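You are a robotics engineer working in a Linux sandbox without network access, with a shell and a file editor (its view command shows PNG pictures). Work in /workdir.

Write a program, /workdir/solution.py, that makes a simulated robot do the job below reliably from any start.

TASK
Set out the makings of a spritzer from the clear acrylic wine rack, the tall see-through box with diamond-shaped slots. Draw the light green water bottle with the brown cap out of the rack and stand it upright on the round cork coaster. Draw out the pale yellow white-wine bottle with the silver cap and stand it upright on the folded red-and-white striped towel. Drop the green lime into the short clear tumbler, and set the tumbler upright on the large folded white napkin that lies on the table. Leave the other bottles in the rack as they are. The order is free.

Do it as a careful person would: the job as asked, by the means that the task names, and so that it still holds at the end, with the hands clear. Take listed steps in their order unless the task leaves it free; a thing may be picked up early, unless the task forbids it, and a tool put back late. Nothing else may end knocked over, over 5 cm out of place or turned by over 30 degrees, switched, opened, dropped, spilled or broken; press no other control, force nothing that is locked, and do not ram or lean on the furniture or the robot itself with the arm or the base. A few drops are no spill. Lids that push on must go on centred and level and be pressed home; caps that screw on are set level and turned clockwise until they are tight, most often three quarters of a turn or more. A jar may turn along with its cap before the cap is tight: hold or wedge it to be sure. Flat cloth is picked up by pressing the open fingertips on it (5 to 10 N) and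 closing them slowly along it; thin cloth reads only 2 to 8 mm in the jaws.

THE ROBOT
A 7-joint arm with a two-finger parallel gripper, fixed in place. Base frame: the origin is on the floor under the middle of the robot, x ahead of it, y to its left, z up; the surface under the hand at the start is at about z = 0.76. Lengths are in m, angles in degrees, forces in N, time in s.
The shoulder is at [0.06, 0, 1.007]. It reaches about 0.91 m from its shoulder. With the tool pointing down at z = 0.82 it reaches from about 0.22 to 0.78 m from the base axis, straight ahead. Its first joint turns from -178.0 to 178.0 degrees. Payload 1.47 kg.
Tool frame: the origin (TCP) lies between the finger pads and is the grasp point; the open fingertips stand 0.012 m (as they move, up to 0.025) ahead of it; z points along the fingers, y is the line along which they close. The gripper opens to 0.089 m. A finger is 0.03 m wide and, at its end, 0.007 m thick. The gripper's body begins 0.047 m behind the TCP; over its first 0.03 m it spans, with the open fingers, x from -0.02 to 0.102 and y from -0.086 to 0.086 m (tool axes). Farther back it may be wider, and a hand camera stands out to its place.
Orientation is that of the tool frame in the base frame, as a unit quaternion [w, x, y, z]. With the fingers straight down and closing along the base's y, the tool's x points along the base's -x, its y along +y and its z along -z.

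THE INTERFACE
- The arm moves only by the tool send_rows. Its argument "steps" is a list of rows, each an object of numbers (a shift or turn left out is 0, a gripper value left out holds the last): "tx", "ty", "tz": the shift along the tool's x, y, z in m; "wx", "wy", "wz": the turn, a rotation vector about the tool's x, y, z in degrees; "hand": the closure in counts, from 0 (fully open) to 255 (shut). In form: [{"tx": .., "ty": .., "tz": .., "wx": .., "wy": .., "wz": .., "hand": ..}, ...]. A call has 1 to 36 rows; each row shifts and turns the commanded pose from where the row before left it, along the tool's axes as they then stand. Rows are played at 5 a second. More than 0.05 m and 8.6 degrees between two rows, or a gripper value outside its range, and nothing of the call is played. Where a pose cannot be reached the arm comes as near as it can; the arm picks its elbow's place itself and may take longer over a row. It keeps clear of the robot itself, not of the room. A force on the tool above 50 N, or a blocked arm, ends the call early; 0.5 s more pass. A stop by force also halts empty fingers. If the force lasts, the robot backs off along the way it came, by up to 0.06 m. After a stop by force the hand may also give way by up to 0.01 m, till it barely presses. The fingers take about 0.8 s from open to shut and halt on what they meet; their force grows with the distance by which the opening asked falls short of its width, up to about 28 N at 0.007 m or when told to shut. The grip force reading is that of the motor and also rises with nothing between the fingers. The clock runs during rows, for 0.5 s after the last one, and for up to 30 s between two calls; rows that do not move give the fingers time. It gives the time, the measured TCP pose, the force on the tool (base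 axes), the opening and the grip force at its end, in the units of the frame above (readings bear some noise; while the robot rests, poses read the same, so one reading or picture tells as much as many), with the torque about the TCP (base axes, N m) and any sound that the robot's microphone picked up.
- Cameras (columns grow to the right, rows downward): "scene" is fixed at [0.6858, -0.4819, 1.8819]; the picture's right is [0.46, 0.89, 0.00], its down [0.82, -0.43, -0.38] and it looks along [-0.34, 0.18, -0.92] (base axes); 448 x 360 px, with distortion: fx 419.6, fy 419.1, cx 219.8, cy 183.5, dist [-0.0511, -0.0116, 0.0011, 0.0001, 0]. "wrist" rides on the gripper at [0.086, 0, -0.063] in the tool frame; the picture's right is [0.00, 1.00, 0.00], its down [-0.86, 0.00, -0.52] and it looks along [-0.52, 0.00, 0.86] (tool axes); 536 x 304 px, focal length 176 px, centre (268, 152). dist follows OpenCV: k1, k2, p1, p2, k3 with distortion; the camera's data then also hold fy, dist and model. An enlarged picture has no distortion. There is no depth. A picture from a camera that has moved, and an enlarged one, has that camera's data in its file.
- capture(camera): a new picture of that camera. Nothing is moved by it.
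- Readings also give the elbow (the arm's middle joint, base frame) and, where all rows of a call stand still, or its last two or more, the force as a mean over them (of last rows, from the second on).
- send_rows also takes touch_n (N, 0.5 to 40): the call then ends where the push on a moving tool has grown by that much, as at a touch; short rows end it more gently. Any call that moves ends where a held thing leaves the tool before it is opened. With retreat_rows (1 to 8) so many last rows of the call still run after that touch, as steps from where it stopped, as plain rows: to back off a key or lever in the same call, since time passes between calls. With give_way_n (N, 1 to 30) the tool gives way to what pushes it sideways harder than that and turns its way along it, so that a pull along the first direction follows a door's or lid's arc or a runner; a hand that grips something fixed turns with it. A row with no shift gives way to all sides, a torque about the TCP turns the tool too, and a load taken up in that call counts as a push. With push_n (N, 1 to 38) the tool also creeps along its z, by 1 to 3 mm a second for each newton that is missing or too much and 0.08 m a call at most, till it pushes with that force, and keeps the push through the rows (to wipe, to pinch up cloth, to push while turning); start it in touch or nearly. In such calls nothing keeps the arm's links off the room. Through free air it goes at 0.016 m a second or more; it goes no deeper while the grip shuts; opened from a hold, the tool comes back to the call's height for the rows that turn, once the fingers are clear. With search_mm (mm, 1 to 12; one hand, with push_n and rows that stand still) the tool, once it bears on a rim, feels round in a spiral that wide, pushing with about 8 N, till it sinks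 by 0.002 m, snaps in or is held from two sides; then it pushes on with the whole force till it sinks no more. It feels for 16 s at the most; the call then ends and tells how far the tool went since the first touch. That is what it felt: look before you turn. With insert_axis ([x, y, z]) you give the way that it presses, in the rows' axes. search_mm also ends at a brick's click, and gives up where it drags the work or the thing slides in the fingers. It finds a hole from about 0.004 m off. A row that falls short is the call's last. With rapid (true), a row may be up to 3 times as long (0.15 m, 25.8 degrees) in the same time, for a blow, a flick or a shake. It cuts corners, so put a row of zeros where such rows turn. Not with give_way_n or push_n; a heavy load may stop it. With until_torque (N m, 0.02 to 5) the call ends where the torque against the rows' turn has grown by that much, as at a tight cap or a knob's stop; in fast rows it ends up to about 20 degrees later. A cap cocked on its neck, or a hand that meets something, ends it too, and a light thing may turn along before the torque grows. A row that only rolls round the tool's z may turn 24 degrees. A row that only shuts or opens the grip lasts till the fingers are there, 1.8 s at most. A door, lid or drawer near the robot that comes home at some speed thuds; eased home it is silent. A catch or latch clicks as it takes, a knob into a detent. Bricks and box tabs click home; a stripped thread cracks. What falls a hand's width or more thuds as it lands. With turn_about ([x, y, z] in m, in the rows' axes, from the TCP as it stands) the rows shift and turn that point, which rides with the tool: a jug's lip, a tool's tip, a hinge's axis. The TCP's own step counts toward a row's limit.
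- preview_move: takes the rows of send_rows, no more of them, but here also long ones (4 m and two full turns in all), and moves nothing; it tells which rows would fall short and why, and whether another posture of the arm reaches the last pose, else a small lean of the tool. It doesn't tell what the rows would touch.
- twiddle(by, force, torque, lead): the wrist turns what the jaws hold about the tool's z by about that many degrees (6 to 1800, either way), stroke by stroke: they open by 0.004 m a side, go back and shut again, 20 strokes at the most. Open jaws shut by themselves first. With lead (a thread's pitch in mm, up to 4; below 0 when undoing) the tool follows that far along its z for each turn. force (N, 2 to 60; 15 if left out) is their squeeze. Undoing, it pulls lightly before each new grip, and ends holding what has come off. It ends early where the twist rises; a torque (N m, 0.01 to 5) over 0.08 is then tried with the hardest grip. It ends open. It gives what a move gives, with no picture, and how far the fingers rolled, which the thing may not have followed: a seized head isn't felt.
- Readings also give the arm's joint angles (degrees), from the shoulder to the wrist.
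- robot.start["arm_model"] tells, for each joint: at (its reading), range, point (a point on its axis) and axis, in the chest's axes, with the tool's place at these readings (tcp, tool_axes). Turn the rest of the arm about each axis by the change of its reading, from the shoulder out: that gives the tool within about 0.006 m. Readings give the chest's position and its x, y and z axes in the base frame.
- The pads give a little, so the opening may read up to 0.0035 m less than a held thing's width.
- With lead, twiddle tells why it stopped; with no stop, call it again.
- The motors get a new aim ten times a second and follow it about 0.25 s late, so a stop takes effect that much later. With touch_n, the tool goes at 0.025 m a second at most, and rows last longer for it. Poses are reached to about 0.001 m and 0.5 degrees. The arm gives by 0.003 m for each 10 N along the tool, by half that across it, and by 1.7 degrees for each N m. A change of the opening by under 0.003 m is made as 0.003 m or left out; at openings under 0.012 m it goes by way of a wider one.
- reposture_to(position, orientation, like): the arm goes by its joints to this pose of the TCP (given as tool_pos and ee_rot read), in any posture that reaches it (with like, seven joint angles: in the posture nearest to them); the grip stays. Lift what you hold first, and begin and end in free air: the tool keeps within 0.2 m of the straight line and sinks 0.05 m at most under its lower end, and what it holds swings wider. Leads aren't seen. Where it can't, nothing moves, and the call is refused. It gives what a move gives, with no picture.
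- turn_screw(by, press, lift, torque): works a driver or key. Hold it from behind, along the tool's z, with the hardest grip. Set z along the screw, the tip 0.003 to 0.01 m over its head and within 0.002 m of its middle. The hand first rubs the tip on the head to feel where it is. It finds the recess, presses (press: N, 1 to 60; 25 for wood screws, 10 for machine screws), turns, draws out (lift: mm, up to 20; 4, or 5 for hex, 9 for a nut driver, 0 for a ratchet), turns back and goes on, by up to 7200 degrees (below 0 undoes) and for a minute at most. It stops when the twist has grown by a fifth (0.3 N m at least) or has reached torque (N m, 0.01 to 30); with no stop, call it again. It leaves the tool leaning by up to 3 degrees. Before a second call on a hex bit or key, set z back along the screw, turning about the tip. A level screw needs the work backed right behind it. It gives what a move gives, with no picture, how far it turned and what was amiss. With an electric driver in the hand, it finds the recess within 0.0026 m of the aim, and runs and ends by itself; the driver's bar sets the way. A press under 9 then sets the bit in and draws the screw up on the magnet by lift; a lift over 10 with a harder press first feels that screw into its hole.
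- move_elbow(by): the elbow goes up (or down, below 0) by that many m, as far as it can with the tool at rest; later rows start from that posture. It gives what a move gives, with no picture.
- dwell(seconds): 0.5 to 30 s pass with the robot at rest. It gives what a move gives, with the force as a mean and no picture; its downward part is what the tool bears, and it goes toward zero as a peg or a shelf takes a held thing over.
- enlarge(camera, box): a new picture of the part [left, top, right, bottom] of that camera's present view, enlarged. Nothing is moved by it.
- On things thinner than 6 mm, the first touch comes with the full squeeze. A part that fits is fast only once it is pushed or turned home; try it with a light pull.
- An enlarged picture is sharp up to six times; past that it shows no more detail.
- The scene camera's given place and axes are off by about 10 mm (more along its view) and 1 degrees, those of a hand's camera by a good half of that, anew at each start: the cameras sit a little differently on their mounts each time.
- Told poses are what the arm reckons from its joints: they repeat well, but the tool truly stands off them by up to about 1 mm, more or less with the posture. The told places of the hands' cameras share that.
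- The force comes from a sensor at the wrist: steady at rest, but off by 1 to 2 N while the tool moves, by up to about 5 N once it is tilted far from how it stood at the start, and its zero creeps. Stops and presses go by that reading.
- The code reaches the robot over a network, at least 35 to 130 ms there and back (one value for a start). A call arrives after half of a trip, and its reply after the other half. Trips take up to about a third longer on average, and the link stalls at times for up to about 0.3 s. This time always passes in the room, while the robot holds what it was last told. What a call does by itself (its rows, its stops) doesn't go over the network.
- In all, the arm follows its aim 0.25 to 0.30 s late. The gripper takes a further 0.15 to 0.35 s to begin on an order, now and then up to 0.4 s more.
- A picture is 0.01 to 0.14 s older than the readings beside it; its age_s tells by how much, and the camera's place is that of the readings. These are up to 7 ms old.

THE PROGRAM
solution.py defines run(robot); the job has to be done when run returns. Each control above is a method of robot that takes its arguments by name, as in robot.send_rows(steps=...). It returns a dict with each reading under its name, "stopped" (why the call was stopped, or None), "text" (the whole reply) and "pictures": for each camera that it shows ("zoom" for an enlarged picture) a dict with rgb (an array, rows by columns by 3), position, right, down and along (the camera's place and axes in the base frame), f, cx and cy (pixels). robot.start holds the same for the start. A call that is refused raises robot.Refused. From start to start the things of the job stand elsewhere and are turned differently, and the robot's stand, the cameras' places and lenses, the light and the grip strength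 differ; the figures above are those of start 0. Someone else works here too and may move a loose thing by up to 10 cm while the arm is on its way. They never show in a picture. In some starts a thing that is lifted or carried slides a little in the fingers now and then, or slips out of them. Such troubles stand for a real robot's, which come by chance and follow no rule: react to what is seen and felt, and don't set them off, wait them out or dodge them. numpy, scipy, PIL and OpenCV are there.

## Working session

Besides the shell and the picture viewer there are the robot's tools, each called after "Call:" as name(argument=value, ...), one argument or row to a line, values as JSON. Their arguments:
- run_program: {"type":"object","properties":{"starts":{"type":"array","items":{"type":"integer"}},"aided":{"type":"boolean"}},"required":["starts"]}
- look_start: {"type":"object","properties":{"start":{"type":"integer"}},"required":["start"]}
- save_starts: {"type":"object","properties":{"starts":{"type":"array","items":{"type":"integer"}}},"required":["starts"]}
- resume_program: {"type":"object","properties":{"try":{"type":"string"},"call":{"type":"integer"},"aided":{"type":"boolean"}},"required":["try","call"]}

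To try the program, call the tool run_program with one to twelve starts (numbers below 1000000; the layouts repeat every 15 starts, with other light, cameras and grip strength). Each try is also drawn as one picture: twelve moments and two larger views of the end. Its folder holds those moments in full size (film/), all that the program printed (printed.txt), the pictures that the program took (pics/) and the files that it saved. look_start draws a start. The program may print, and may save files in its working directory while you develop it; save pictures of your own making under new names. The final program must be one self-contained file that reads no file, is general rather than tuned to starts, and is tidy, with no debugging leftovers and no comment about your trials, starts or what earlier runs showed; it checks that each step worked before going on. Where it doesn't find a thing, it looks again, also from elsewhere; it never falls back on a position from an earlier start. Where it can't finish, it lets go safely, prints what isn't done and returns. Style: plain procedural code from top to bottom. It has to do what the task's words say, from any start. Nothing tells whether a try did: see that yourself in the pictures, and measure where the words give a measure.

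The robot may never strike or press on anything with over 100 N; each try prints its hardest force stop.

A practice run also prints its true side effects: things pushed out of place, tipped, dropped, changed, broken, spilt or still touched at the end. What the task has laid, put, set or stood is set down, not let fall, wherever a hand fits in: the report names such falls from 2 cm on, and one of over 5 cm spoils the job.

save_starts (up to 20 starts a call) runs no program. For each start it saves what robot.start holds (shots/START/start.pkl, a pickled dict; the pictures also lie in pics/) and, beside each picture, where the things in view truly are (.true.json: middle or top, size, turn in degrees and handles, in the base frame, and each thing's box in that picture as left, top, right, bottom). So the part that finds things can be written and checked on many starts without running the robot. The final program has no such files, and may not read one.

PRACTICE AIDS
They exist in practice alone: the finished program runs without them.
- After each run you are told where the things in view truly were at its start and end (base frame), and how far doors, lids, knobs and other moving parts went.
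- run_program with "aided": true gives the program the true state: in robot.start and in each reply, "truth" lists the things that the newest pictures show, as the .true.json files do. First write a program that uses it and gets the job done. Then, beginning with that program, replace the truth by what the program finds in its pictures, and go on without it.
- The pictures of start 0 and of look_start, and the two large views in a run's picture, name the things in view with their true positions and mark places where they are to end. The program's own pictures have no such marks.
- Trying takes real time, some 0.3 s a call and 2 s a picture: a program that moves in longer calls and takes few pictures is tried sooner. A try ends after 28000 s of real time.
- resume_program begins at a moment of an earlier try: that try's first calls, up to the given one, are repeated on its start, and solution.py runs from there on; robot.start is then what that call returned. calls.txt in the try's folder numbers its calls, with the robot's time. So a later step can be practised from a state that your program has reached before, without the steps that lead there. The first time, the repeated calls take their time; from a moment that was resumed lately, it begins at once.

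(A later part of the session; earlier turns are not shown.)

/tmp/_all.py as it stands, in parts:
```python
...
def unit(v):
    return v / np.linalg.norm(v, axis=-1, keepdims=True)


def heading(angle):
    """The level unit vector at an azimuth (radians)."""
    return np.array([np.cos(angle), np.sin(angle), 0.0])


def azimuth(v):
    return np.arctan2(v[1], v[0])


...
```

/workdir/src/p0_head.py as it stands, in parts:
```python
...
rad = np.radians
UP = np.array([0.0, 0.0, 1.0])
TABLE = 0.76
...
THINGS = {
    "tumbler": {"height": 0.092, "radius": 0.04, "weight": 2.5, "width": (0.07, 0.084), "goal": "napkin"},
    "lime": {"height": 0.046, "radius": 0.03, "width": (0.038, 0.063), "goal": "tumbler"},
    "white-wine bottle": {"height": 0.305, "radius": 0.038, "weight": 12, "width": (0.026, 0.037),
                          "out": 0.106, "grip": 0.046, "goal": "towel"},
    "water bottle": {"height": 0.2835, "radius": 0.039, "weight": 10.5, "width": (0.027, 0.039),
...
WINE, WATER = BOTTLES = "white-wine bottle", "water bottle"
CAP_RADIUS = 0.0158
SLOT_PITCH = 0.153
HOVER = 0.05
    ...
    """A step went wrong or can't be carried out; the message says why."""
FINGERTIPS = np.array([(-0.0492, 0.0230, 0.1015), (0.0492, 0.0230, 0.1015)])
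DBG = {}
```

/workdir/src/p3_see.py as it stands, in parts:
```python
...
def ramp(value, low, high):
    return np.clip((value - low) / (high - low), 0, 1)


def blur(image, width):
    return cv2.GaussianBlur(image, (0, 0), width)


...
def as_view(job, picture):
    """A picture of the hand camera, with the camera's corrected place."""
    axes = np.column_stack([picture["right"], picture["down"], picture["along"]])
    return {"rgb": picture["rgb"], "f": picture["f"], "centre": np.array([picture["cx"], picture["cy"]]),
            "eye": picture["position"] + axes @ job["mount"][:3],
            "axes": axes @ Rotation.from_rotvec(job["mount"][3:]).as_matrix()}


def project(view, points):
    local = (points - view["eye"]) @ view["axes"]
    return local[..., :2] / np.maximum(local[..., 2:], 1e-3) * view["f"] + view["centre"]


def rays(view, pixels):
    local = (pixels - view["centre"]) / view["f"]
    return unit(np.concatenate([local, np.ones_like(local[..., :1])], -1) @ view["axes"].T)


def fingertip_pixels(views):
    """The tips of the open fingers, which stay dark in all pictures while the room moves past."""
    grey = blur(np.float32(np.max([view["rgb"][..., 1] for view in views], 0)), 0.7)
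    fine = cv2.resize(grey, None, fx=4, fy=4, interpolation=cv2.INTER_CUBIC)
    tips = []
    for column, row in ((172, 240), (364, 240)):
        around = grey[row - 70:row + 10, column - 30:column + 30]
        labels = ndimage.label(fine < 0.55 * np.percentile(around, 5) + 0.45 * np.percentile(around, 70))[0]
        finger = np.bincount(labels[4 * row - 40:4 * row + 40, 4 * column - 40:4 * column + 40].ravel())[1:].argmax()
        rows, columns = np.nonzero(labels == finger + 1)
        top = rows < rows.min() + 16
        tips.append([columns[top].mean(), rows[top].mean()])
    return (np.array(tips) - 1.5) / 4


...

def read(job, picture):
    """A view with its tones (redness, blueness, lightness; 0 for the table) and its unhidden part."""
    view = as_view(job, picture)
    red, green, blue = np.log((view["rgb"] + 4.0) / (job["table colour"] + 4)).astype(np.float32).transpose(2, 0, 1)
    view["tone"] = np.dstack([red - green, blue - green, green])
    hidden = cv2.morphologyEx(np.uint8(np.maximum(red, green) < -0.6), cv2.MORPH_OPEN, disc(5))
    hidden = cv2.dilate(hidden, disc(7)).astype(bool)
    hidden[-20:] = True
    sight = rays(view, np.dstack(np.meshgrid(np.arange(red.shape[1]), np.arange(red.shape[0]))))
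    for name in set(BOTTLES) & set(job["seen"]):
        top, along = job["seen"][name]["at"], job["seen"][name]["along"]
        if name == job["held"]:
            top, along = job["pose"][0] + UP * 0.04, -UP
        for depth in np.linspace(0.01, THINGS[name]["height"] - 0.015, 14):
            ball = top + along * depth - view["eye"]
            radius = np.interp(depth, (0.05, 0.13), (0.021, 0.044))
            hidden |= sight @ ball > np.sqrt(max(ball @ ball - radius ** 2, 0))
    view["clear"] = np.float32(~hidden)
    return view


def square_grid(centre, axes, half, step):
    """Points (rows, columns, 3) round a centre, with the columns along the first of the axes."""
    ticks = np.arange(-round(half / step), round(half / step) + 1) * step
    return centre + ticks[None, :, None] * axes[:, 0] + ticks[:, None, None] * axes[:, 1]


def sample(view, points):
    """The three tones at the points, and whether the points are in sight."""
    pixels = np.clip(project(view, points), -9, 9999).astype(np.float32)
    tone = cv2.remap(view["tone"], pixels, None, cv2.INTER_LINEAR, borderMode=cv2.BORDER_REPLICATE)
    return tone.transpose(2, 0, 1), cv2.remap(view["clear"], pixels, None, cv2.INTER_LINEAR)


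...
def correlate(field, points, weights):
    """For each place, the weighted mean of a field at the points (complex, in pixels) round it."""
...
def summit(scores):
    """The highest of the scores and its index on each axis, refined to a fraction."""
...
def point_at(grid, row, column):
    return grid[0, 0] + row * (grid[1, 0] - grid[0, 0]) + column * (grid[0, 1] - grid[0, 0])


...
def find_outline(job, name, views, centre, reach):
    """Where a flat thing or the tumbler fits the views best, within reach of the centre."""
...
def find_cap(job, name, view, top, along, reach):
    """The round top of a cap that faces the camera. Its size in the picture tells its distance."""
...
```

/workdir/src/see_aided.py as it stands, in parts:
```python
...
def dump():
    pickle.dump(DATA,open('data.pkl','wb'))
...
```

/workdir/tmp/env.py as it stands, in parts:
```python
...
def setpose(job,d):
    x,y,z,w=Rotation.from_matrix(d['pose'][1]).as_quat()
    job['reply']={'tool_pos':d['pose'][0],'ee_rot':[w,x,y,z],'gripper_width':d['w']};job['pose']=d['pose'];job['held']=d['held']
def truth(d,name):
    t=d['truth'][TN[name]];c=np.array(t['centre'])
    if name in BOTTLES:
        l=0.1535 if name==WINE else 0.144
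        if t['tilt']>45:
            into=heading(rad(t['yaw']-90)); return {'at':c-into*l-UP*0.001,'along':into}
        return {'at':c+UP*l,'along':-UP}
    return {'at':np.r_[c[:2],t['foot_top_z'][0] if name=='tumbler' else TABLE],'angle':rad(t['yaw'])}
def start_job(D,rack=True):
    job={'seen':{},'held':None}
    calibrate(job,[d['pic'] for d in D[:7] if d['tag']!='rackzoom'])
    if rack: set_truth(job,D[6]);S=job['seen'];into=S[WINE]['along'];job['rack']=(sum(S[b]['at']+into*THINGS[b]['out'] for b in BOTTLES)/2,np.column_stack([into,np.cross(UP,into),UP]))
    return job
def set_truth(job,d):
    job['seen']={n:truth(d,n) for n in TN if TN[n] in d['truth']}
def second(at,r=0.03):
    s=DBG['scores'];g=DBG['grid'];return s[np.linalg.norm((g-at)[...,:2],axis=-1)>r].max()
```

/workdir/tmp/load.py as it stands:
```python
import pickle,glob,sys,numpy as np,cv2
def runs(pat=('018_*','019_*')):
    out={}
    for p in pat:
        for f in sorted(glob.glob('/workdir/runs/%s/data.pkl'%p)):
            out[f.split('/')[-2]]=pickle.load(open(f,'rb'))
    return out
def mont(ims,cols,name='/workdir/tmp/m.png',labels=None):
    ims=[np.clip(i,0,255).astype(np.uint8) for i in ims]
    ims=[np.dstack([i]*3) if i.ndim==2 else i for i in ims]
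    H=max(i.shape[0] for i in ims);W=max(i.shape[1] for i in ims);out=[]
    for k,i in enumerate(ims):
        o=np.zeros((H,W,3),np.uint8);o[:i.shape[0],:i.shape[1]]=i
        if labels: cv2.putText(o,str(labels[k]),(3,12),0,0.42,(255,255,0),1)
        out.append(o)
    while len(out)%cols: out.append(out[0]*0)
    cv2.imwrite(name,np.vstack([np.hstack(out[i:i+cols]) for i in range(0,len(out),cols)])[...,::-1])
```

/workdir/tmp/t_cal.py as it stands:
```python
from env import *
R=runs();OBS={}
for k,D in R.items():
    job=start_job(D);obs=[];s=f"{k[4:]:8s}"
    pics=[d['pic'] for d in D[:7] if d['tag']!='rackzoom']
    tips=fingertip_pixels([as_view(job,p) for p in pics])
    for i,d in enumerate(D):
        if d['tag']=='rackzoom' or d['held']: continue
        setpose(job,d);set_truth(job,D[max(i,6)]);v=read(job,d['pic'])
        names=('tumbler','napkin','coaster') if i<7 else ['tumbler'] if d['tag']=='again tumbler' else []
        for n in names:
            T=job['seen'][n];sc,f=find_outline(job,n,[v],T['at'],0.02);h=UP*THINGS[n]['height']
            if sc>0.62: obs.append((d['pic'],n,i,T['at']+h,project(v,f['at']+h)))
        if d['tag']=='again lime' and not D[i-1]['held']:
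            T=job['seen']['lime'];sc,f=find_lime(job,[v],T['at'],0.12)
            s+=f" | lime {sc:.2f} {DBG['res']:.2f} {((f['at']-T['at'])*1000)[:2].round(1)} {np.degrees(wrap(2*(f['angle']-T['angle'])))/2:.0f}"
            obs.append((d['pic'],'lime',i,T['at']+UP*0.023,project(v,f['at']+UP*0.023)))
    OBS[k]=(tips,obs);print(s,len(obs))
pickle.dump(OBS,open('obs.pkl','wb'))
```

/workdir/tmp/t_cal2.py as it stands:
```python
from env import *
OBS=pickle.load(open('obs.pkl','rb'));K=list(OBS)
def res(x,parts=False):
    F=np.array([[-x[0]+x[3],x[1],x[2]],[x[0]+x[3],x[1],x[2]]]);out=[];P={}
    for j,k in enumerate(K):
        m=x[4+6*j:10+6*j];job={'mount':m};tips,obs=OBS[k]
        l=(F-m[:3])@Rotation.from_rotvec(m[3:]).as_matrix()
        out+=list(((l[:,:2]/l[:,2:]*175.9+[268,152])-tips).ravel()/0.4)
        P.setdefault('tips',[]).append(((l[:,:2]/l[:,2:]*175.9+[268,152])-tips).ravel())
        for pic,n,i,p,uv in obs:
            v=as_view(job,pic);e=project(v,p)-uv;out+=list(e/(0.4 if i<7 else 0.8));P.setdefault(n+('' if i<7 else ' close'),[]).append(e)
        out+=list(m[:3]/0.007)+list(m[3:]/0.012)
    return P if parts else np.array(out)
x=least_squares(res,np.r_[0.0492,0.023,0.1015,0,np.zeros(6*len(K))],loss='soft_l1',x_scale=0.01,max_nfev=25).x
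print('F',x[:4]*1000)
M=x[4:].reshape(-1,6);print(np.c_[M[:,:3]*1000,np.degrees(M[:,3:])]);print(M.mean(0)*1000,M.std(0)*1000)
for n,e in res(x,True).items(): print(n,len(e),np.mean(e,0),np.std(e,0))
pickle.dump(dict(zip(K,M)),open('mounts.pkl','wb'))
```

View /workdir/tmp/m.png

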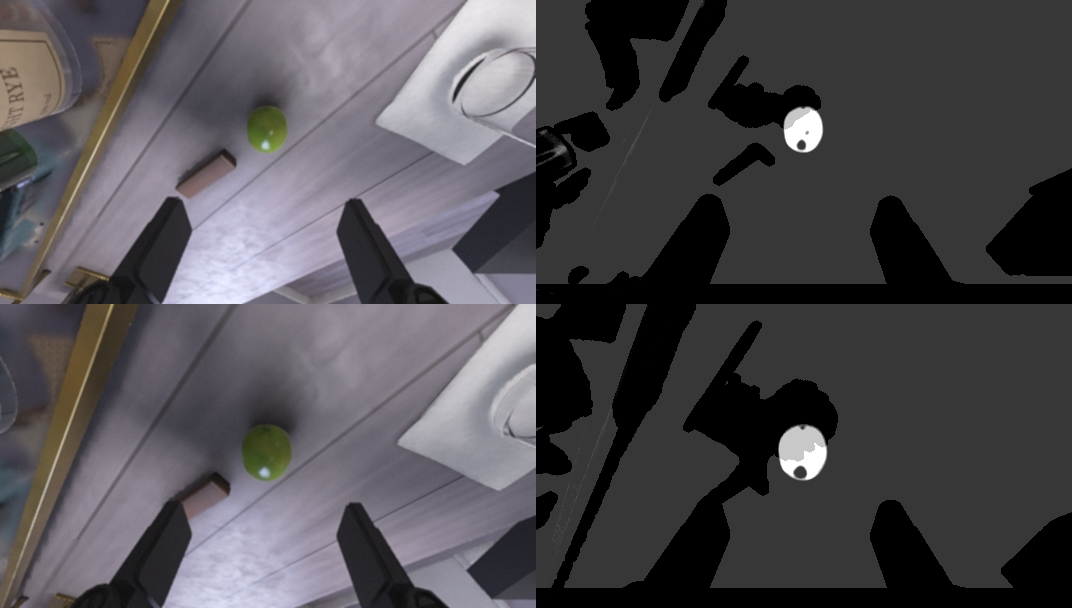

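```bash
cd /workdir; python3 - <<'E'
s=open('src/p3_see.py').read()
old=s[s.index('    hidden = cv2.morphologyEx(np.uint8(np.maximum'):s.index('    sight = rays(view, np.dstack')]
new='''    hidden = np.zeros(red.shape, np.uint8)
    hidden[-20:] = 1
    gap = job["reply"]["gripper_width"] / 2
    finger = np.array([(x, y, z) for x in (-0.018, 0.018) for y, z in
                       ((gap - 0.003, 0.028 - 0.28 * gap), (gap + 0.011, 0.028 - 0.28 * gap), (gap - 0.005, -0.047), (0.092, -0.047))])
    for side in (1, -1):
        corners = project(view, job["pose"][0] + finger * [1, side, 1] @ job["pose"][1].T)
        cv2.fillConvexPoly(hidden, cv2.convexHull(np.int32(corners)), 1)
'''
s=s.replace(old,new).replace('view["clear"] = np.float32(~hidden)','view["clear"] = np.float32(1 - hidden)')
open('src/p3_see.py','w').write(s)
E
cd tmp; cat > v.py <<'E'
from env import *
R=runs();ims=[]
for k,I in (('018_start3',(8,9,10,13,14,17,21,23)),('019_start7',(9,17,21,24))):
  D=R[k];job=start_job(D)
  for i in I:
    d=D[i];setpose(job,d);set_truth(job,d);v=read(job,d['pic']);im=v['rgb'].copy()
    e=cv2.Canny(np.uint8(v['clear']*255),50,100)>0;im[e]=(255,255,0);ims.append(im)
mont(ims,3)
E
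python3 v.py; python3 t_cal.py; python3 t_cal2.py
```

```text
start0   | lime 1.00 0.03 [1.2 0.2] -6 | lime 1.00 0.03 [ 1.2 -0.2] -6 16
start2   | lime 1.00 0.03 [ 0.1 -0.8] -4 | lime 1.00 0.03 [ 0.1 -0.4] -7 12
start3   | lime 1.00 0.06 [-1.5 -2.5] 5 | lime 1.00 0.07 [-2.8 -3. ] 13 14
start4   | lime 1.00 0.03 [0.5 1. ] -6 | lime 1.00 0.03 [0.3 0.6] -7 15
start5   | lime 1.00 0.07 [2.9 6.2] -2 | lime 1.00 0.05 [3.6 5. ] 11 13
start10  | lime 1.00 0.03 [-1.1  0.3] -8 | lime 1.00 0.03 [-0.1  0.3] -8 16
start11  | lime 1.00 0.03 [1.4 0.7] -7 | lime 1.00 0.03 [0.6 0.6] -7 17
start12  | lime 1.00 0.04 [-1.4  4.7] -4 | lime 1.00 0.05 [-0.9  5. ] -1 10
start13  16
start14  | lime 1.00 0.04 [-2.9  1. ] -1 | lime 1.00 0.05 [-3.5  1.9] 2 16
start16  | lime 1.00 0.02 [ 1.7 -3.2] -3 | lime 0.96 0.03 [ 1.1 -2.4] -6 19
start6   | lime 1.00 0.04 [ 1.4 -5.6] -7 | lime 1.00 0.05 [ 1.4 -6.5] -6 14
start7   | lime 1.00 0.04 [-0.8  4.5] -3 | lime 1.00 0.05 [-0.9  5.2] 1 16
start8   | lime 1.00 0.05 [4.2 0.3] -6 | lime 0.99 0.06 [ 4.4 -0.3] -4 18
start9   | lime 1.00 0.01 [-1.1  0.9] -4 | lime 1.00 0.02 [-1.9  0.5] -5 14
F [49.72 24.96 99.96  0.36]
[[  1.67   3.94  -6.68  -0.03  -0.06   0.08]
 [  3.32  -0.47  -5.21  -0.28  -0.08   0.06]
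 [  2.61  -1.11   3.18   0.02   0.    -0.17]
 [  1.88   6.58  -8.46   0.13  -0.13   0.06]
 [  0.84   8.     6.93  -0.3   -0.03  -0.05]
 [  6.06   0.06 -10.76   0.33   0.04  -0.  ]
 [  4.85   1.32  -6.01  -0.01   0.27   0.05]
 [ -2.82  -1.68   2.14   0.     0.03   0.03]
 [  3.64  -0.21  -7.73  -0.01   0.33  -0.17]
 [ -0.84   2.15   6.75  -0.     0.24  -0.06]
 [  2.32  -4.07   0.82  -0.27   0.01  -0.06]
 [ -0.64   7.26  -9.35  -0.18  -0.01   0.04]
 [ -3.26   6.08   6.48   0.27  -0.2    0.11]
 [  1.18   1.23 -11.38   0.14   0.18   0.23]
 [  0.58  -1.65   1.52  -0.23   0.11  -0.09]]
[ 1.43  1.83 -2.52 -0.5   0.8   0.06] [2.51 3.59 6.48 3.29 2.54 1.8 ]
tips 15 [-0.26 -0.12  0.    0.06] [1.92 0.63 0.33 0.75]
tumbler 48 [-0.09 -0.22] [0.39 0.74]
napkin 56 [ 0.24 -0.09] [0.64 0.85]
coaster 54 [ 0.27 -0.08] [0.71 0.65]
tumbler close 40 [-0.56 -0.28] [2.01 3.01]
lime close 28 [-0.16  0.79] [0.77 1.99]
```

View /workdir/tmp/m.png

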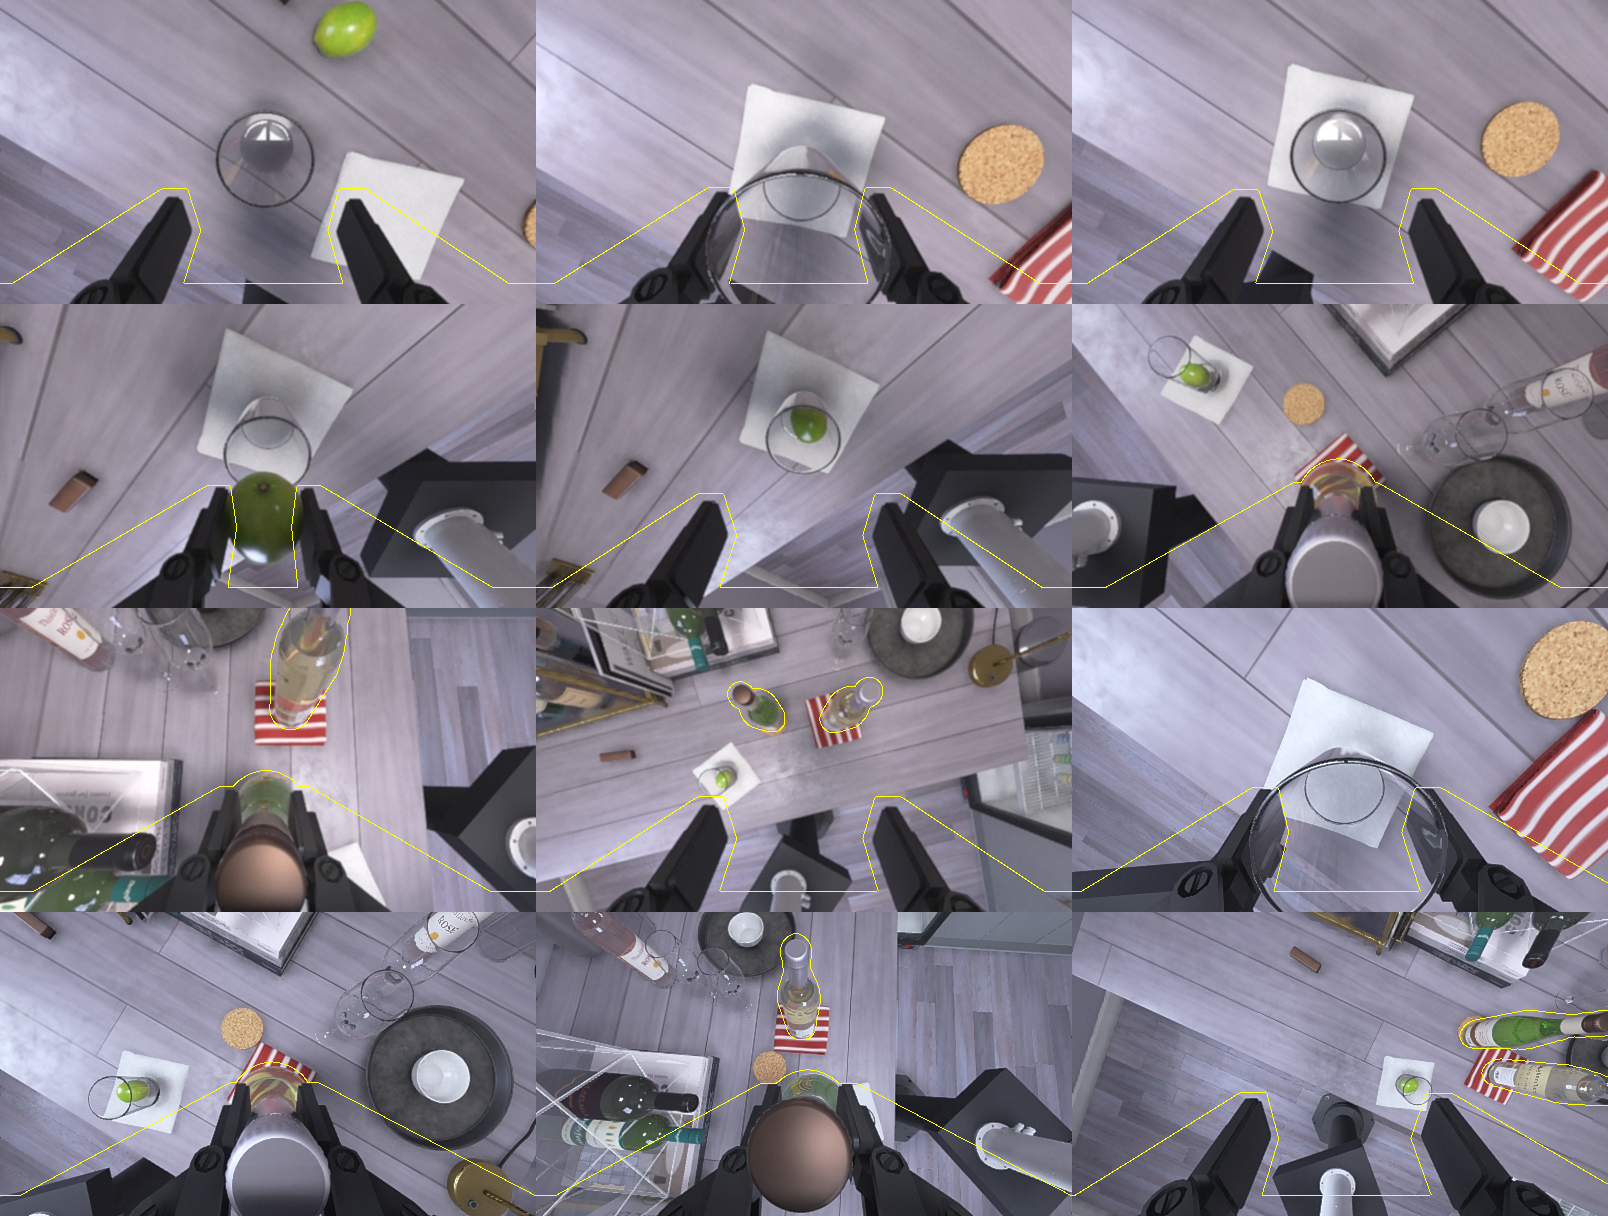

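```bash
cd /workdir/tmp; cat > t_cal2.py <<'E'
from env import *
OBS=pickle.load(open('obs.pkl','rb'));K=list(OBS)
C=np.array([268,152.])
PRE={}
for k in K:
    tips,obs=OBS[k]
    L=np.array([(p-pic['position'])@np.column_stack([pic['right'],pic['down'],pic['along']]) for pic,n,i,p,uv in obs])
    PRE[k]=(tips,L,np.array([o[4] for o in obs]),np.array([0.5 if o[2]<7 else 1.0 for o in obs]),[o[1]+('' if o[2]<7 else ' close') for o in obs])
def pr(L,m):
    l=(L-m[:3])@Rotation.from_rotvec(m[3:6]).as_matrix();n=l[:,:2]/l[:,2:]
    return n*(1+m[7]*(n**2).sum(1,keepdims=True))*175.9*(1+m[6])+C
for sf,sk in ((1e-5,1e-5),(0.03,1e-5),(0.03,0.03)):
    M=[];E={};cost=0;TP=[]
    for k in K:
        tips,L,uv,sg,names=PRE[k]
        f=lambda m:np.r_[((pr(L,m)-uv)/sg[:,None]).ravel(),m/[.007,.007,.01,.012,.012,.012,sf,sk]]
        r=least_squares(f,np.zeros(8),loss='soft_l1',x_scale=0.01);m=r.x;M.append(m);cost+=r.cost
        for n,e in zip(names,pr(L,m)-uv): E.setdefault(n,[]).append(e)
        n=(tips-C)/175.9/(1+m[6]);ray=np.c_[n,[1,1]]@Rotation.from_rotvec(m[3:6]).as_matrix().T
        s=0.0994/(ray[1,0]/ray[1,2]-ray[0,0]/ray[0,2]);P=m[:3]+ray/ray[:,2:]*s;TP.append(P.mean(0))
    M=np.array(M);print('cost',cost,'std',M.std(0)*1000,'mean',M.mean(0)*1000)
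    print({n:np.std(e,0) for n,e in E.items()});print('tip mid',np.mean(TP,0)*1000,np.std(TP,0)*1000)
    if sf>0.01 and sk<0.01: print(np.c_[M[:,:3]*1000,np.degrees(M[:,3:6]),M[:,6]*100,np.array(TP)*1000])
E
python3 t_cal2.py
```

```text
cost 127.24623211824644 std [2.37 5.26 6.46 7.32 6.24 4.31 0.   0.  ] mean [ 0.86  3.16 -3.72  2.88  2.67  1.4   0.    0.  ]
{'tumbler': array([0.18, 0.3 ]), 'napkin': array([0.42, 0.45]), 'coaster': array([0.15, 0.32]), 'tumbler close': array([1.56, 2.65]), 'lime close': array([0.67, 1.48])}
tip mid [ 0.09 26.01 98.99] [0.29 1.7  1.03]
cost 111.40298765467409 std [ 2.44  5.29  9.91  7.42  6.34  4.21 23.8   0.  ] mean [ 0.81  3.15 -7.05  2.67  2.87  1.56  7.46  0.  ]
{'tumbler': array([0.2, 0.3]), 'napkin': array([0.4, 0.4]), 'coaster': array([0.17, 0.29]), 'tumbler close': array([0.44, 0.95]), 'lime close': array([0.66, 1.57])}
tip mid [ 0.06 26.02 96.35] [0.35 1.72 9.01]
[[  1.74   3.91  -6.77  -0.02  -0.05   0.25   0.04   0.41  24.78  99.93]
 [  3.83  -2.17 -12.92  -0.63  -0.2    0.2    1.38   0.27  24.3   93.9 ]
 [  2.16   0.06  -1.71   0.21   0.    -0.48   0.73  -0.18  25.81  95.37]
 [  2.05   8.17  -7.51   0.47  -0.14   0.06  -0.3    0.54  25.44 100.23]
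 [  0.31  12.92   2.28   0.08  -0.01   0.06   0.66  -0.47  30.02  95.41]
 [  5.46   1.44 -10.73   0.66   0.09  -0.03  -0.21  -0.26  24.94  99.32]
 [  3.22   1.18  -5.11   0.03   0.65   0.31  -0.41  -0.18  24.67 101.24]
 [ -3.12  -0.65   5.47   0.21   0.14   0.28  -1.12   0.21  25.77 102.35]
 [ -0.16   0.15 -10.82   0.15   0.99  -0.27  -0.28   0.16  25.84 101.09]
 [ -3.31   2.93 -37.2    0.05   0.78   0.03   9.3   -0.74  25.33  64.11]
 [  2.26  -4.01   2.21  -0.33   0.02  -0.09  -0.27   0.29  25.5  101.38]
 [ -0.89  13.03  -8.97   0.39   0.08   0.25  -0.47   0.36  30.08 100.29]
 [ -2.22  10.28   0.77   1.14  -0.39   0.36   1.29   0.21  27.31  94.34]
 [  0.99   2.36 -13.46   0.33   0.23   0.45   0.45   0.36  25.62  98.58]
 [ -0.13  -2.3   -1.23  -0.45   0.26  -0.03   0.41  -0.01  24.94  97.79]]
cost 109.59755373923203 std [ 2.43  5.24  9.77  7.47  6.35  4.22 22.75  4.5 ] mean [ 0.87  3.09 -7.55  2.47  2.75  1.58  7.16  3.6 ]
{'tumbler': array([0.19, 0.3 ]), 'napkin': array([0.39, 0.38]), 'coaster': array([0.17, 0.29]), 'tumbler close': array([0.46, 0.96]), 'lime close': array([0.65, 1.59])}
tip mid [ 0.11 25.98 95.83] [0.32 1.68 8.81]
```

```bash
cd /workdir/tmp; cat >> t_cal2.py <<'E'
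R=runs();print()
TT=[];MM={}
for k in K:
    tips,L,uv,sg,names=PRE[k]
    D=R[k];ds=[d for d in D if d['tag']!='rackzoom']
    eye=np.array([(d['pic']['position']-d['pose'][0])@d['pose'][1] for d in ds]);A=np.median([d['pose'][1].T@np.column_stack([d['pic'][a] for a in ('right','down','along')]) for d in ds],0)
    f=lambda m:np.r_[((pr(L,np.r_[m,0,0])-uv)/sg[:,None]).ravel(),m/[.007,.007,.01,.012,.012,.012]]
    m=least_squares(f,np.zeros(6),loss='cauchy',x_scale=0.01).x;MM[k]=m
    n=(tips-C)/175.9;ray=np.c_[n,[1,1]]@Rotation.from_rotvec(m[3:6]).as_matrix().T
    s=0.0994/(ray[1,0]/ray[1,2]-ray[0,0]/ray[0,2]);P=m[:3]+ray/ray[:,2:]*s
    T=np.median(eye,0)+P@A.T;TT.append(T.mean(0))
    print(k,np.median(eye,0)*1000,eye.std(0)*1000,A[:,2].round(4)*100,T.mean(0)*1000,(T[1]-T[0])*1000,np.degrees(m[3:]))
print(np.median(TT,0)*1000,np.std(TT,0)*1000)
pickle.dump(MM,open('mounts.pkl','wb'))
E
python3 t_cal2.py | tail -16
```

```text
018_start0 [ 85.93  -0.19 -62.28] [0.36 0.48 0.41] [-51.71   0.02  85.59] [13.06  0.22 10.38] [-0.45 99.4  -0.29] [-0.03 -0.04  0.25]
018_start2 [ 85.83  -0.06 -62.49] [0.36 0.38 0.36] [-51.62   0.04  85.65] [13.18  0.1   9.39] [ 0.23 99.4   0.1 ] [-0.53 -0.19  0.19]
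018_start3 [ 85.76   0.16 -62.58] [0.34 0.44 0.37] [-51.69  -0.06  85.6 ] [13.19  0.13  7.87] [-0.26 99.4  -0.08] [ 0.17 -0.02 -0.47]
018_start4 [ 86.25  -0.03 -62.2 ] [0.36 0.4  0.47] [-51.6    0.13  85.66] [12.86  0.73  9.82] [ 0.43 99.4   0.15] [ 0.5  -0.16  0.06]
018_start5 [ 88.29   0.17 -60.49] [0.45 0.77 0.63] [-51.63  -0.1   85.64] [12.02 -0.38  7.57] [-0.27 99.4  -0.06] [ 0.11 -0.02  0.06]
019_start10 [ 85.91  -0.   -61.89] [0.55 0.66 0.66] [-51.76  -0.07  85.57] [13.5  -0.35  9.5 ] [ 0.08 99.4   0.1 ] [ 0.66  0.1  -0.03]
019_start11 [ 85.9    0.08 -62.26] [0.26 0.46 0.38] [-51.82   0.01  85.53] [12.81 -0.15 10.38] [ 0.03 99.4  -0.01] [0.03 0.67 0.31]
019_start12 [ 85.87   0.1  -62.44] [0.24 0.45 0.3 ] [-51.79   0.02  85.55] [13.26  0.29  8.46] [-0.02 99.4  -0.03] [0.15 0.17 0.3 ]
019_start13 [ 85.73  -0.15 -62.3 ] [0.35 0.51 0.4 ] [-51.63  -0.01  85.64] [11.97 -0.09 10.04] [-0.5  99.4  -0.25] [ 0.13  1.01 -0.26]
019_start14 [ 85.84  -0.18 -62.12] [0.41 0.39 0.5 ] [-51.74  -0.01  85.58] [13.3  -0.39 10.04] [ 0.25 99.4   0.19] [ 0.04  0.66 -0.09]
019_start16 [ 85.66  -0.05 -62.41] [0.4  0.48 0.48] [-51.62   0.04  85.64] [12.05  0.27 10.45] [ 0.14 99.4   0.06] [-0.36  0.02 -0.08]
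019_start6 [ 89.67  -0.14 -59.77] [0.44 0.54 0.6 ] [-51.78   0.    85.55] [12.66  0.17  8.96] [ 0.17 99.4   0.08] [0.42 0.08 0.25]
019_start7 [ 87.63  -0.24 -61.27] [0.46 0.59 0.43] [-51.69   0.04  85.61] [13.75  0.13  9.49] [-0.11 99.4  -0.12] [ 1.06 -0.44  0.35]
019_start8 [ 85.67  -0.08 -62.44] [0.42 0.39 0.39] [-51.66   0.06  85.62] [12.15  0.33 10.33] [-0.15 99.4  -0.16] [0.33 0.21 0.45]
019_start9 [ 86.04   0.06 -62.4 ] [0.34 0.49 0.35] [-51.69  -0.06  85.61] [13.31  0.09  9.66] [-0.12 99.4  -0.05] [-0.42  0.24 -0.04]
[13.06  0.13  9.66] [0.56 0.29 0.88]
```

```bash
cd /workdir; python3 - <<'E'
s=open('src/p3_see.py').read()
old=s[s.index('def fingertip_pixels'):s.index('def read(job')]
new='''def fingertip_pixels(pictures):
    """The tips of the open fingers, which stay dark in all pictures while the room moves past."""
    grey = blur(np.float32(np.max([picture["rgb"][..., 1] for picture in pictures], 0)), 0.7)
    fine = cv2.resize(grey, None, fx=4, fy=4, interpolation=cv2.INTER_CUBIC)
    tips = []
    for column, row in ((172, 240), (364, 240)):
        around = grey[row - 70:row + 10, column - 30:column + 30]
        labels = ndimage.label(fine < 0.55 * np.percentile(around, 5) + 0.45 * np.percentile(around, 70))[0]
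        finger = np.bincount(labels[4 * row - 40:4 * row + 40, 4 * column - 40:4 * column + 40].ravel())[1:].argmax()
        rows, columns = np.nonzero(labels == finger + 1)
        top = rows < rows.min() + 16
        tips.append([columns[top].mean(), rows[top].mean()])
    return (np.array(tips) - 1.5) / 4


def calibrate(job, pictures, marks):
    """Find how far the camera sits off its told place and axes.

    The fingertips have to show where they are, and each of the marks, which are flat things that
    were already found, has to lie at one place in all pictures."""
    tips, sightings = fingertip_pixels(pictures), []
    for picture in pictures if marks else []:
        view = read(job, picture)
        for index, name in enumerate(marks):
            score, found = find_outline(job, name, [view], job["seen"][name]["at"], 0.02)
            if score > 0.6:
                top = found["at"] + UP * THINGS[name]["height"]
                sightings.append((picture, index, top[2], project(view, top)))

    def misfit(values):
        job["mount"], places = values[:6], values[6:].reshape(-1, 2)
        errors = [values[:6] / 0.008]
        for picture in pictures:
            position, axes = picture["tool"]
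            errors.append((project(as_view(job, picture), position + FINGERTIPS @ axes.T) - tips).ravel())
        for picture, index, height, pixel in sightings:
            errors.append((project(as_view(job, picture), np.r_[places[index], height]) - pixel) / 0.3)
        return np.concatenate(errors)

    guess = np.concatenate([job["mount"]] + [job["seen"][name]["at"][:2] for name in marks])
    job["mount"] = least_squares(misfit, guess, loss="soft_l1", x_scale=0.01).x[:6]


'''
s=s.replace(old,new)
s=s.replace('''    gap = job["reply"]["gripper_width"] / 2
    finger = np.array([(x, y, z) for x in (-0.018, 0.018) for y, z in
                       ((gap - 0.003, 0.028 - 0.28 * gap), (gap + 0.011, 0.028 - 0.28 * gap), (gap - 0.005, -0.047), (0.092, -0.047))])
    for side in (1, -1):
        corners = project(view, job["pose"][0] + finger * [1, side, 1] @ job["pose"][1].T)
''','''    (position, axes), gap = picture["tool"], picture["opening"] / 2
    tip = 0.026 - 0.28 * gap
    profile = (gap - 0.003, tip), (gap + 0.01, tip), (gap - 0.005, -0.047), (gap + 0.032, -0.047)
    for side in (1, -1):
        finger = np.array([(x, side * y, z) for x in (-0.017, 0.017) for y, z in profile])
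        corners = project(view, position + finger @ axes.T)
''').replace('top, along = job["pose"][0] + UP * 0.04, -UP','top, along = position + UP * 0.04, -UP')
s+='''

def find_rack(job, views):
    """The rack's frame, from the green bottle with the brown cap and the yellow bottle beside it."""
    step, ahead = 0.002, job["arm"]["ahead"]
    grid = square_grid(ahead * 0.8 + UP * SLOT_HEIGHT, np.eye(3), 0.5, step)
    parts, sight = 0, 0
    for view in views:
        (red, blue, light), clear = sample(view, grid)
        green = ramp(-red, 0.08, 0.3) * ramp(-blue, 0.15, 0.45)
        brown = ramp(red, 0.08, 0.25) * ramp(-light, 0.1, 0.4)
        cream = ramp(-blue, 0.03, 0.12) * ramp(np.abs(red), 0.2, 0.1)
        parts, sight = parts + np.array([green, brown, cream]) * clear, sight + clear
    green, brown, cream = np.float32(parts / np.maximum(sight, 1))
    depth = np.linspace(0, 1, 30)
    flank = (0.06 + 0.08 * depth) + 1j * (0.018 + 0.021 * depth)
    body = np.r_[flank.real + 0.6j * flank.imag, flank.real - 0.6j * flank.imag, flank.real]
    beside = np.r_[flank + 0.012j, flank.conj() - 0.012j]
    cap = np.exp(2j * np.pi * depth) + 0.4
    wine = 0.1 + 0.06 * depth + 1j * (SLOT_PITCH + 0.015 * np.sign(np.sin(40 * depth)))
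    pattern = [(green, body, 0.4), (green, beside, -0.4), (brown, 0.012 * cap, 0.3), (brown, 0.026 * cap - 0.006, -0.2),
               (cream, 0.009 * cap + 0.03, 0.15), (cream, wine, 0.15)]
    angles = azimuth(ahead) + rad(np.arange(-30, 31, 3.0))
    scores = np.array([sum(correlate(image, points * np.exp(1j * angle) / step, weight)
                           for image, points, weight in pattern) for angle in angles])
    score, (turned, row, column) = summit(scores)
    DBG.update(scores=scores.max(0), grid=grid, parts=(green, brown, cream))
    into = heading(angles[0] + rad(3 * turned))
    return score, {"at": point_at(grid, row, column), "along": into}
'''
open('src/p3_see.py','w').write(s)
s=open('src/p0_head.py').read()
s=s.replace('FINGERTIPS = np.array([(-0.0492, 0.0230, 0.1015), (0.0492, 0.0230, 0.1015)])','FINGERTIPS = np.array([(0.013, -0.0496, 0.0097), (0.013, 0.0498, 0.0097)])').replace('SLOT_PITCH = 0.153','SLOT_PITCH, SLOT_HEIGHT = 0.153, TABLE + 0.367')
open('src/p0_head.py','w').write(s)
s=open('tmp/env.py').read()
s=s[:s.index('def start_job')]+'''_runs=runs
def runs(*a):
    R=_runs(*a)
    for D in R.values():
        for d in D: d['pic'].setdefault('tool',d['pose']);d['pic'].setdefault('opening',d['w'])
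    return R
def start_job(D,marks=('coaster','napkin','towel')):
    job={'seen':{},'held':None,'mount':np.zeros(6)}
    pics=[d['pic'] for d in D[:7] if d['tag']!='rackzoom']
    job["table colour"] = np.median([p["rgb"][60:180] for p in pics[:3]], axis=(0, 1, 2))
    job['arm']={'ahead':unit(D[1]['pose'][0]*[1,1,0])}
    set_truth(job,D[6]);S=job['seen'];into=S[WINE]['along'];job['rack']=(sum(S[b]['at']+into*THINGS[b]['out'] for b in BOTTLES)/2,np.column_stack([into,np.cross(UP,into),UP]))
    calibrate(job,pics,())
    if marks: calibrate(job,pics,marks)
    return job
'''+s[s.index('def set_truth'):]
open('tmp/env.py','w').write(s)
E
cd tmp; cat > t_survey.py <<'E'
from env import *
R=runs();MM=pickle.load(open('mounts.pkl','rb'))
for marks in ((),('coaster','napkin'),('coaster','napkin','towel')):
  E=[];RR=[]
  for k,D in R.items():
    job=start_job(D,marks);setpose(job,D[2]);V=[read(job,d['pic']) for d in D[:3]]
    s=f"{k[4:]:8s}";RR.append(np.degrees(job['mount']-MM[k])[3:])
    for n in ('tumbler','napkin','towel','coaster'):
        T=truth(D[2],n);sc,f=find_outline(job,n,V,T['at'],0.1)
        E.append((f['at']-T['at'])[:2]*1000)
        s+=f" | {n[:3]} {sc:.2f}/{second(T['at']):.2f} {((f['at']-T['at'])@job['rack'][1]*1000)[:2].round(0)}"
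    if len(marks)==3: print(s)
  print(marks,'rms',np.sqrt((np.array(E).reshape(-1,4,2)**2).sum(-1).mean(0)),'rot err',np.sqrt(np.mean(np.square(RR),0)))
E
python3 t_survey.py; cat > t_rack.py <<'E'
from env import *
import time
R=runs()
for k,D in R.items():
    job=start_job(D);setpose(job,D[2]);job['seen']={};V=[read(job,D[i]['pic']) for i in (3,5)];t0=time.time()
    sc,f=find_rack(job,V);T=truth(D[6],WATER)
    s=f"{k[4:]:8s} {sc:.2f}/{second(T['at']):.2f} {((f['at']-T['at'])@job['rack'][1]*1000).round(0)} {np.degrees(azimuth(f['along'])-azimuth(T['along'])):.1f}"
    for i,d in enumerate(D):
        for n in BOTTLES:
            if d['tag']=='again '+n:
                T=truth(d,n);sc,f=find_cap(job,n,read(job,d['pic']),T['at'],T['along'],0.02)
                s+=f" | {sc:.2f} {((f['at']-T['at'])@job['rack'][1]*1000).round(0).astype(int)}"
    print(s)
E
python3 t_rack.py
```

```text
() rms [ 3.79  4.36 12.86  4.18] rot err [0.44 0.38 0.14]
('coaster', 'napkin') rms [ 1.47  2.19 12.07  2.41] rot err [0.3  0.14 0.09]
start0   | tum 0.91/0.15 [ 0. -3.] | nap 0.89/0.42 [-2. -2.] | tow 0.89/0.41 [-3.  6.] | coa 0.94/0.13 [-0. -2.]
start2   | tum 0.90/0.22 [ 2. -1.] | nap 0.88/0.43 [-0. -2.] | tow 0.91/0.42 [-2.  7.] | coa 0.93/0.14 [-1. -4.]
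start3   | tum 0.72/0.13 [-1. -3.] | nap 0.88/0.39 [-3. -2.] | tow 0.88/0.45 [-5.  9.] | coa 0.93/0.14 [-5. -2.]
start4   | tum 0.58/0.15 [-1. -7.] | nap 0.92/0.40 [-4. -6.] | tow 0.90/0.42 [-4.  5.] | coa 0.93/0.14 [-2. -4.]
start5   | tum 0.88/0.17 [ 1. -5.] | nap 0.78/0.37 [-0. -2.] | tow 0.90/0.44 [-2.  9.] | coa 0.92/0.14 [-2. -3.]
start10  | tum 0.89/0.14 [-1. -2.] | nap 0.89/0.40 [-1. -1.] | tow 0.88/0.42 [-3.  6.] | coa 0.94/0.12 [-3. -1.]
start11  | tum 0.92/0.17 [-0. -1.] | nap 0.89/0.42 [-1. -1.] | tow 0.90/0.47 [-1. 11.] | coa 0.94/0.12 [ 0. -1.]
start12  | tum 0.82/0.23 [ 0. -1.] | nap 0.81/0.37 [ 0. -1.] | tow 0.90/0.41 [-1.  7.] | coa 0.71/0.22 [-3. -2.]
start13  | tum 0.83/0.13 [1. 2.] | nap 0.92/0.45 [2. 2.] | tow 0.89/0.62 [ 1. 16.] | coa 0.93/0.13 [2. 3.]
start14  | tum 0.67/0.14 [ 2. -4.] | nap 0.90/0.43 [ 1. -1.] | tow 0.89/0.40 [-1.  6.] | coa 0.94/0.12 [ 0. -3.]
start16  | tum 0.69/0.15 [-0. -3.] | nap 0.77/0.34 [ 0. -3.] | tow 0.89/0.41 [-1.  7.] | coa 0.93/0.14 [ 0. -3.]
start6   | tum 0.86/0.14 [-1. -3.] | nap 0.83/0.40 [-4. -2.] | tow 0.91/0.46 [-7.  8.] | coa 0.93/0.15 [-5. -4.]
start7   | tum 0.85/0.14 [-1. -3.] | nap 0.88/0.45 [-3. -1.] | tow 0.91/0.45 [-6.  9.] | coa 0.93/0.12 [-3. -3.]
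start8   | tum 0.65/0.12 [-1. -0.] | nap 0.81/0.39 [-3.  2.] | tow 0.90/0.49 [-4. 11.] | coa 0.94/0.13 [-4.  1.]
start9   | tum 0.76/0.15 [ 2. -3.] | nap 0.62/0.28 [ 2. -2.] | tow 0.90/0.41 [-2.  6.] | coa 0.89/0.15 [-1. -2.]
('coaster', 'napkin', 'towel') rms [3.39 3.22 9.37 3.78] rot err [0.38 0.3  0.23]
start0   0.80/0.65 [ 6. -3.  0.] 0.4 | 0.96 [22 -4 -2] | 0.97 [19 -7 -1] | 0.94 [  0   0 -18] | 0.98 [ 5  1 -2] | 0.98 [ 1  0 -1] | 0.98 [ -1   0 -17]
start2   0.78/0.56 [ 6. -2.  0.] 0.4 | 0.93 [11  0 -2] | 0.91 [19 -5 -2] | 0.97 [ -1   3 -10] | 0.98 [ 2  2 -1] | 0.97 [ 0  3 -2] | 0.96 [ 0  0 -6]
start3   0.78/0.59 [ 3. -1.  0.] 0.2 | 0.93 [21 -5 -4] | 0.94 [18 -6 -3] | 0.98 [ -1   1 -12] | 0.99 [ 5  0 -1] | 0.98 [1 0 0] | 0.99 [  0  -1 -10]
start4   0.79/0.66 [ 8. -2.  0.] -0.6 | 0.94 [17 -2  0] | 0.93 [19 -6  0] | 0.94 [  0  -1 -11] | 0.96 [ 3  2 -2] | 0.96 [ 1  1 -2] | 0.98 [ 0  2 -2]
start5   0.74/0.54 [ 2. -2.  0.] 0.1 | 0.96 [16 -3 -4] | 0.96 [17 -6 -2] | 0.92 [  0   0 -10] | 0.98 [ 2  1 -2] | 0.98 [ 1  0 -1] | 0.99 [-1  1 -3]
start10  0.81/0.64 [ 9. -1.  0.] -0.6 | 0.95 [20 -4 -3] | 0.96 [19 -7 -2] | 0.94 [ -1   0 -18] | 0.97 [14  2 -3] | 0.97 [-4  0 -2] | 0.98 [ 0  1 -2]
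start11  0.79/0.57 [ 5. -1.  0.] 0.5 | 0.92 [22 -4 -3] | 0.93 [19 -7 -3] | 0.93 [  0  -1 -18] | 0.98 [-2  0 -1] | 0.98 [ 0  0 -2] | 0.97 [-1 -1 -2]
start12  0.76/0.56 [5. 2. 0.] -0.4 | 0.95 [14 -2 -1] | 0.91 [18 -6  1] | 0.87 [  8  -1 -16] | 0.98 [ 4 -1 -1] | 0.98 [ 0  0 -1] | 0.94 [  0   2 -16]
start13  0.75/0.58 [8. 0. 0.] 1.1 | 0.85 [19 -1 -2] | 0.82 [20 -4 -2] | 0.97 [ -1   2 -11] | 0.98 [ 0  1 -2] | 0.97 [ 3  1 -1] | 0.97 [ 0  0 -3]
start14  0.81/0.63 [ 7. -4.  0.] -0.2 | 0.91 [12 -1 -2] | 0.81 [17 -6 -2] | 0.96 [ 0  1 -8] | 0.98 [ 1  0 -1] | 0.97 [ 1  0 -2] | 0.96 [ 0  0 -4]
start16  0.76/0.62 [ 9. -2.  0.] -1.3 | 0.96 [22 -6 -1] | 0.96 [18 -7  0] | 0.98 [ 0 -1 -6] | 0.98 [ 3  2 -1] | 0.97 [ 0  1 -1] | 0.98 [ 0  2 -1]
start6   0.77/0.58 [ 3. -2.  0.] 0.5 | 0.95 [19 -2 -1] | 0.95 [19 -7 -1] | 0.94 [  1   0 -18] | 0.99 [ 3  1 -2] | 0.97 [ 1  1 -2] | 0.98 [  2   0 -11]
start7   0.76/0.57 [ 5. -4.  0.] 3.6 | 0.96 [10 -2 -1] | 0.94 [17 -7  0] | 0.90 [  1  -2 -16] | 0.98 [ 3  1 -2] | 0.97 [ 0  1 -2] | 0.92 [  0  -1 -13]
start8   0.74/0.57 [ 6. -3.  0.] 3.8 | 0.93 [23 -5 -2] | 0.95 [19 -6 -1] | 0.94 [ -1  -9 -10] | 0.98 [ 0  2 -1] | 0.97 [-1  0 -1] | 0.98 [ 0  1 -3]
start9   0.75/0.59 [ 7. -1.  0.] -0.0 | 0.92 [19 -6 -1] | 0.95 [18 -7  0] | 0.96 [  6  -3 -10] | 0.98 [-4  1  0] | 0.96 [1 0 0] | 0.98 [  1   0 -17]
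```

```bash
cd /workdir/tmp; sed -i "s/marks=('coaster','napkin','towel')/marks=('coaster','napkin')/" env.py; cat >> env.py <<'E'
_sj=start_job
def start_job(D,key=None):
    import os
    f='/workdir/tmp/cal_%s.pkl'%key
    if key and os.path.exists(f): return pickle.load(open(f,'rb'))
    job=_sj(D)
    if key: pickle.dump(job,open(f,'wb'))
    return job
E
cat > v.py <<'E'
from env import *
R=runs();ims=[]
for k in ['018_start0','018_start3','018_start4','019_start9','019_start10','019_start12']:
  D=R[k];job=start_job(D,k)
  for i,d in enumerate(D):
    for n in BOTTLES:
      if d['tag']=='again '+n:
        T=truth(d,n);v=as_view(job,d['pic']);ac=unit(np.cross(v['axes'][:,1],T['along']))
        g=square_grid(T['at'],np.column_stack([ac,np.cross(T['along'],ac)]),0.025,0.00025)
        im=cv2.remap(v['rgb'],project(v,g).astype(np.float32),None,cv2.INTER_CUBIC)
        im=np.clip(im*(150/job['table colour']),0,255).astype(np.uint8)
        for a in np.arange(0,6.28,0.26): cv2.circle(im,(int(100+63.2*np.cos(a)),int(100+63.2*np.sin(a))),1,(255,0,0),-1)
        ims.append(im)
mont(ims,6)
E
python3 v.py
```

```text
(no output)
```

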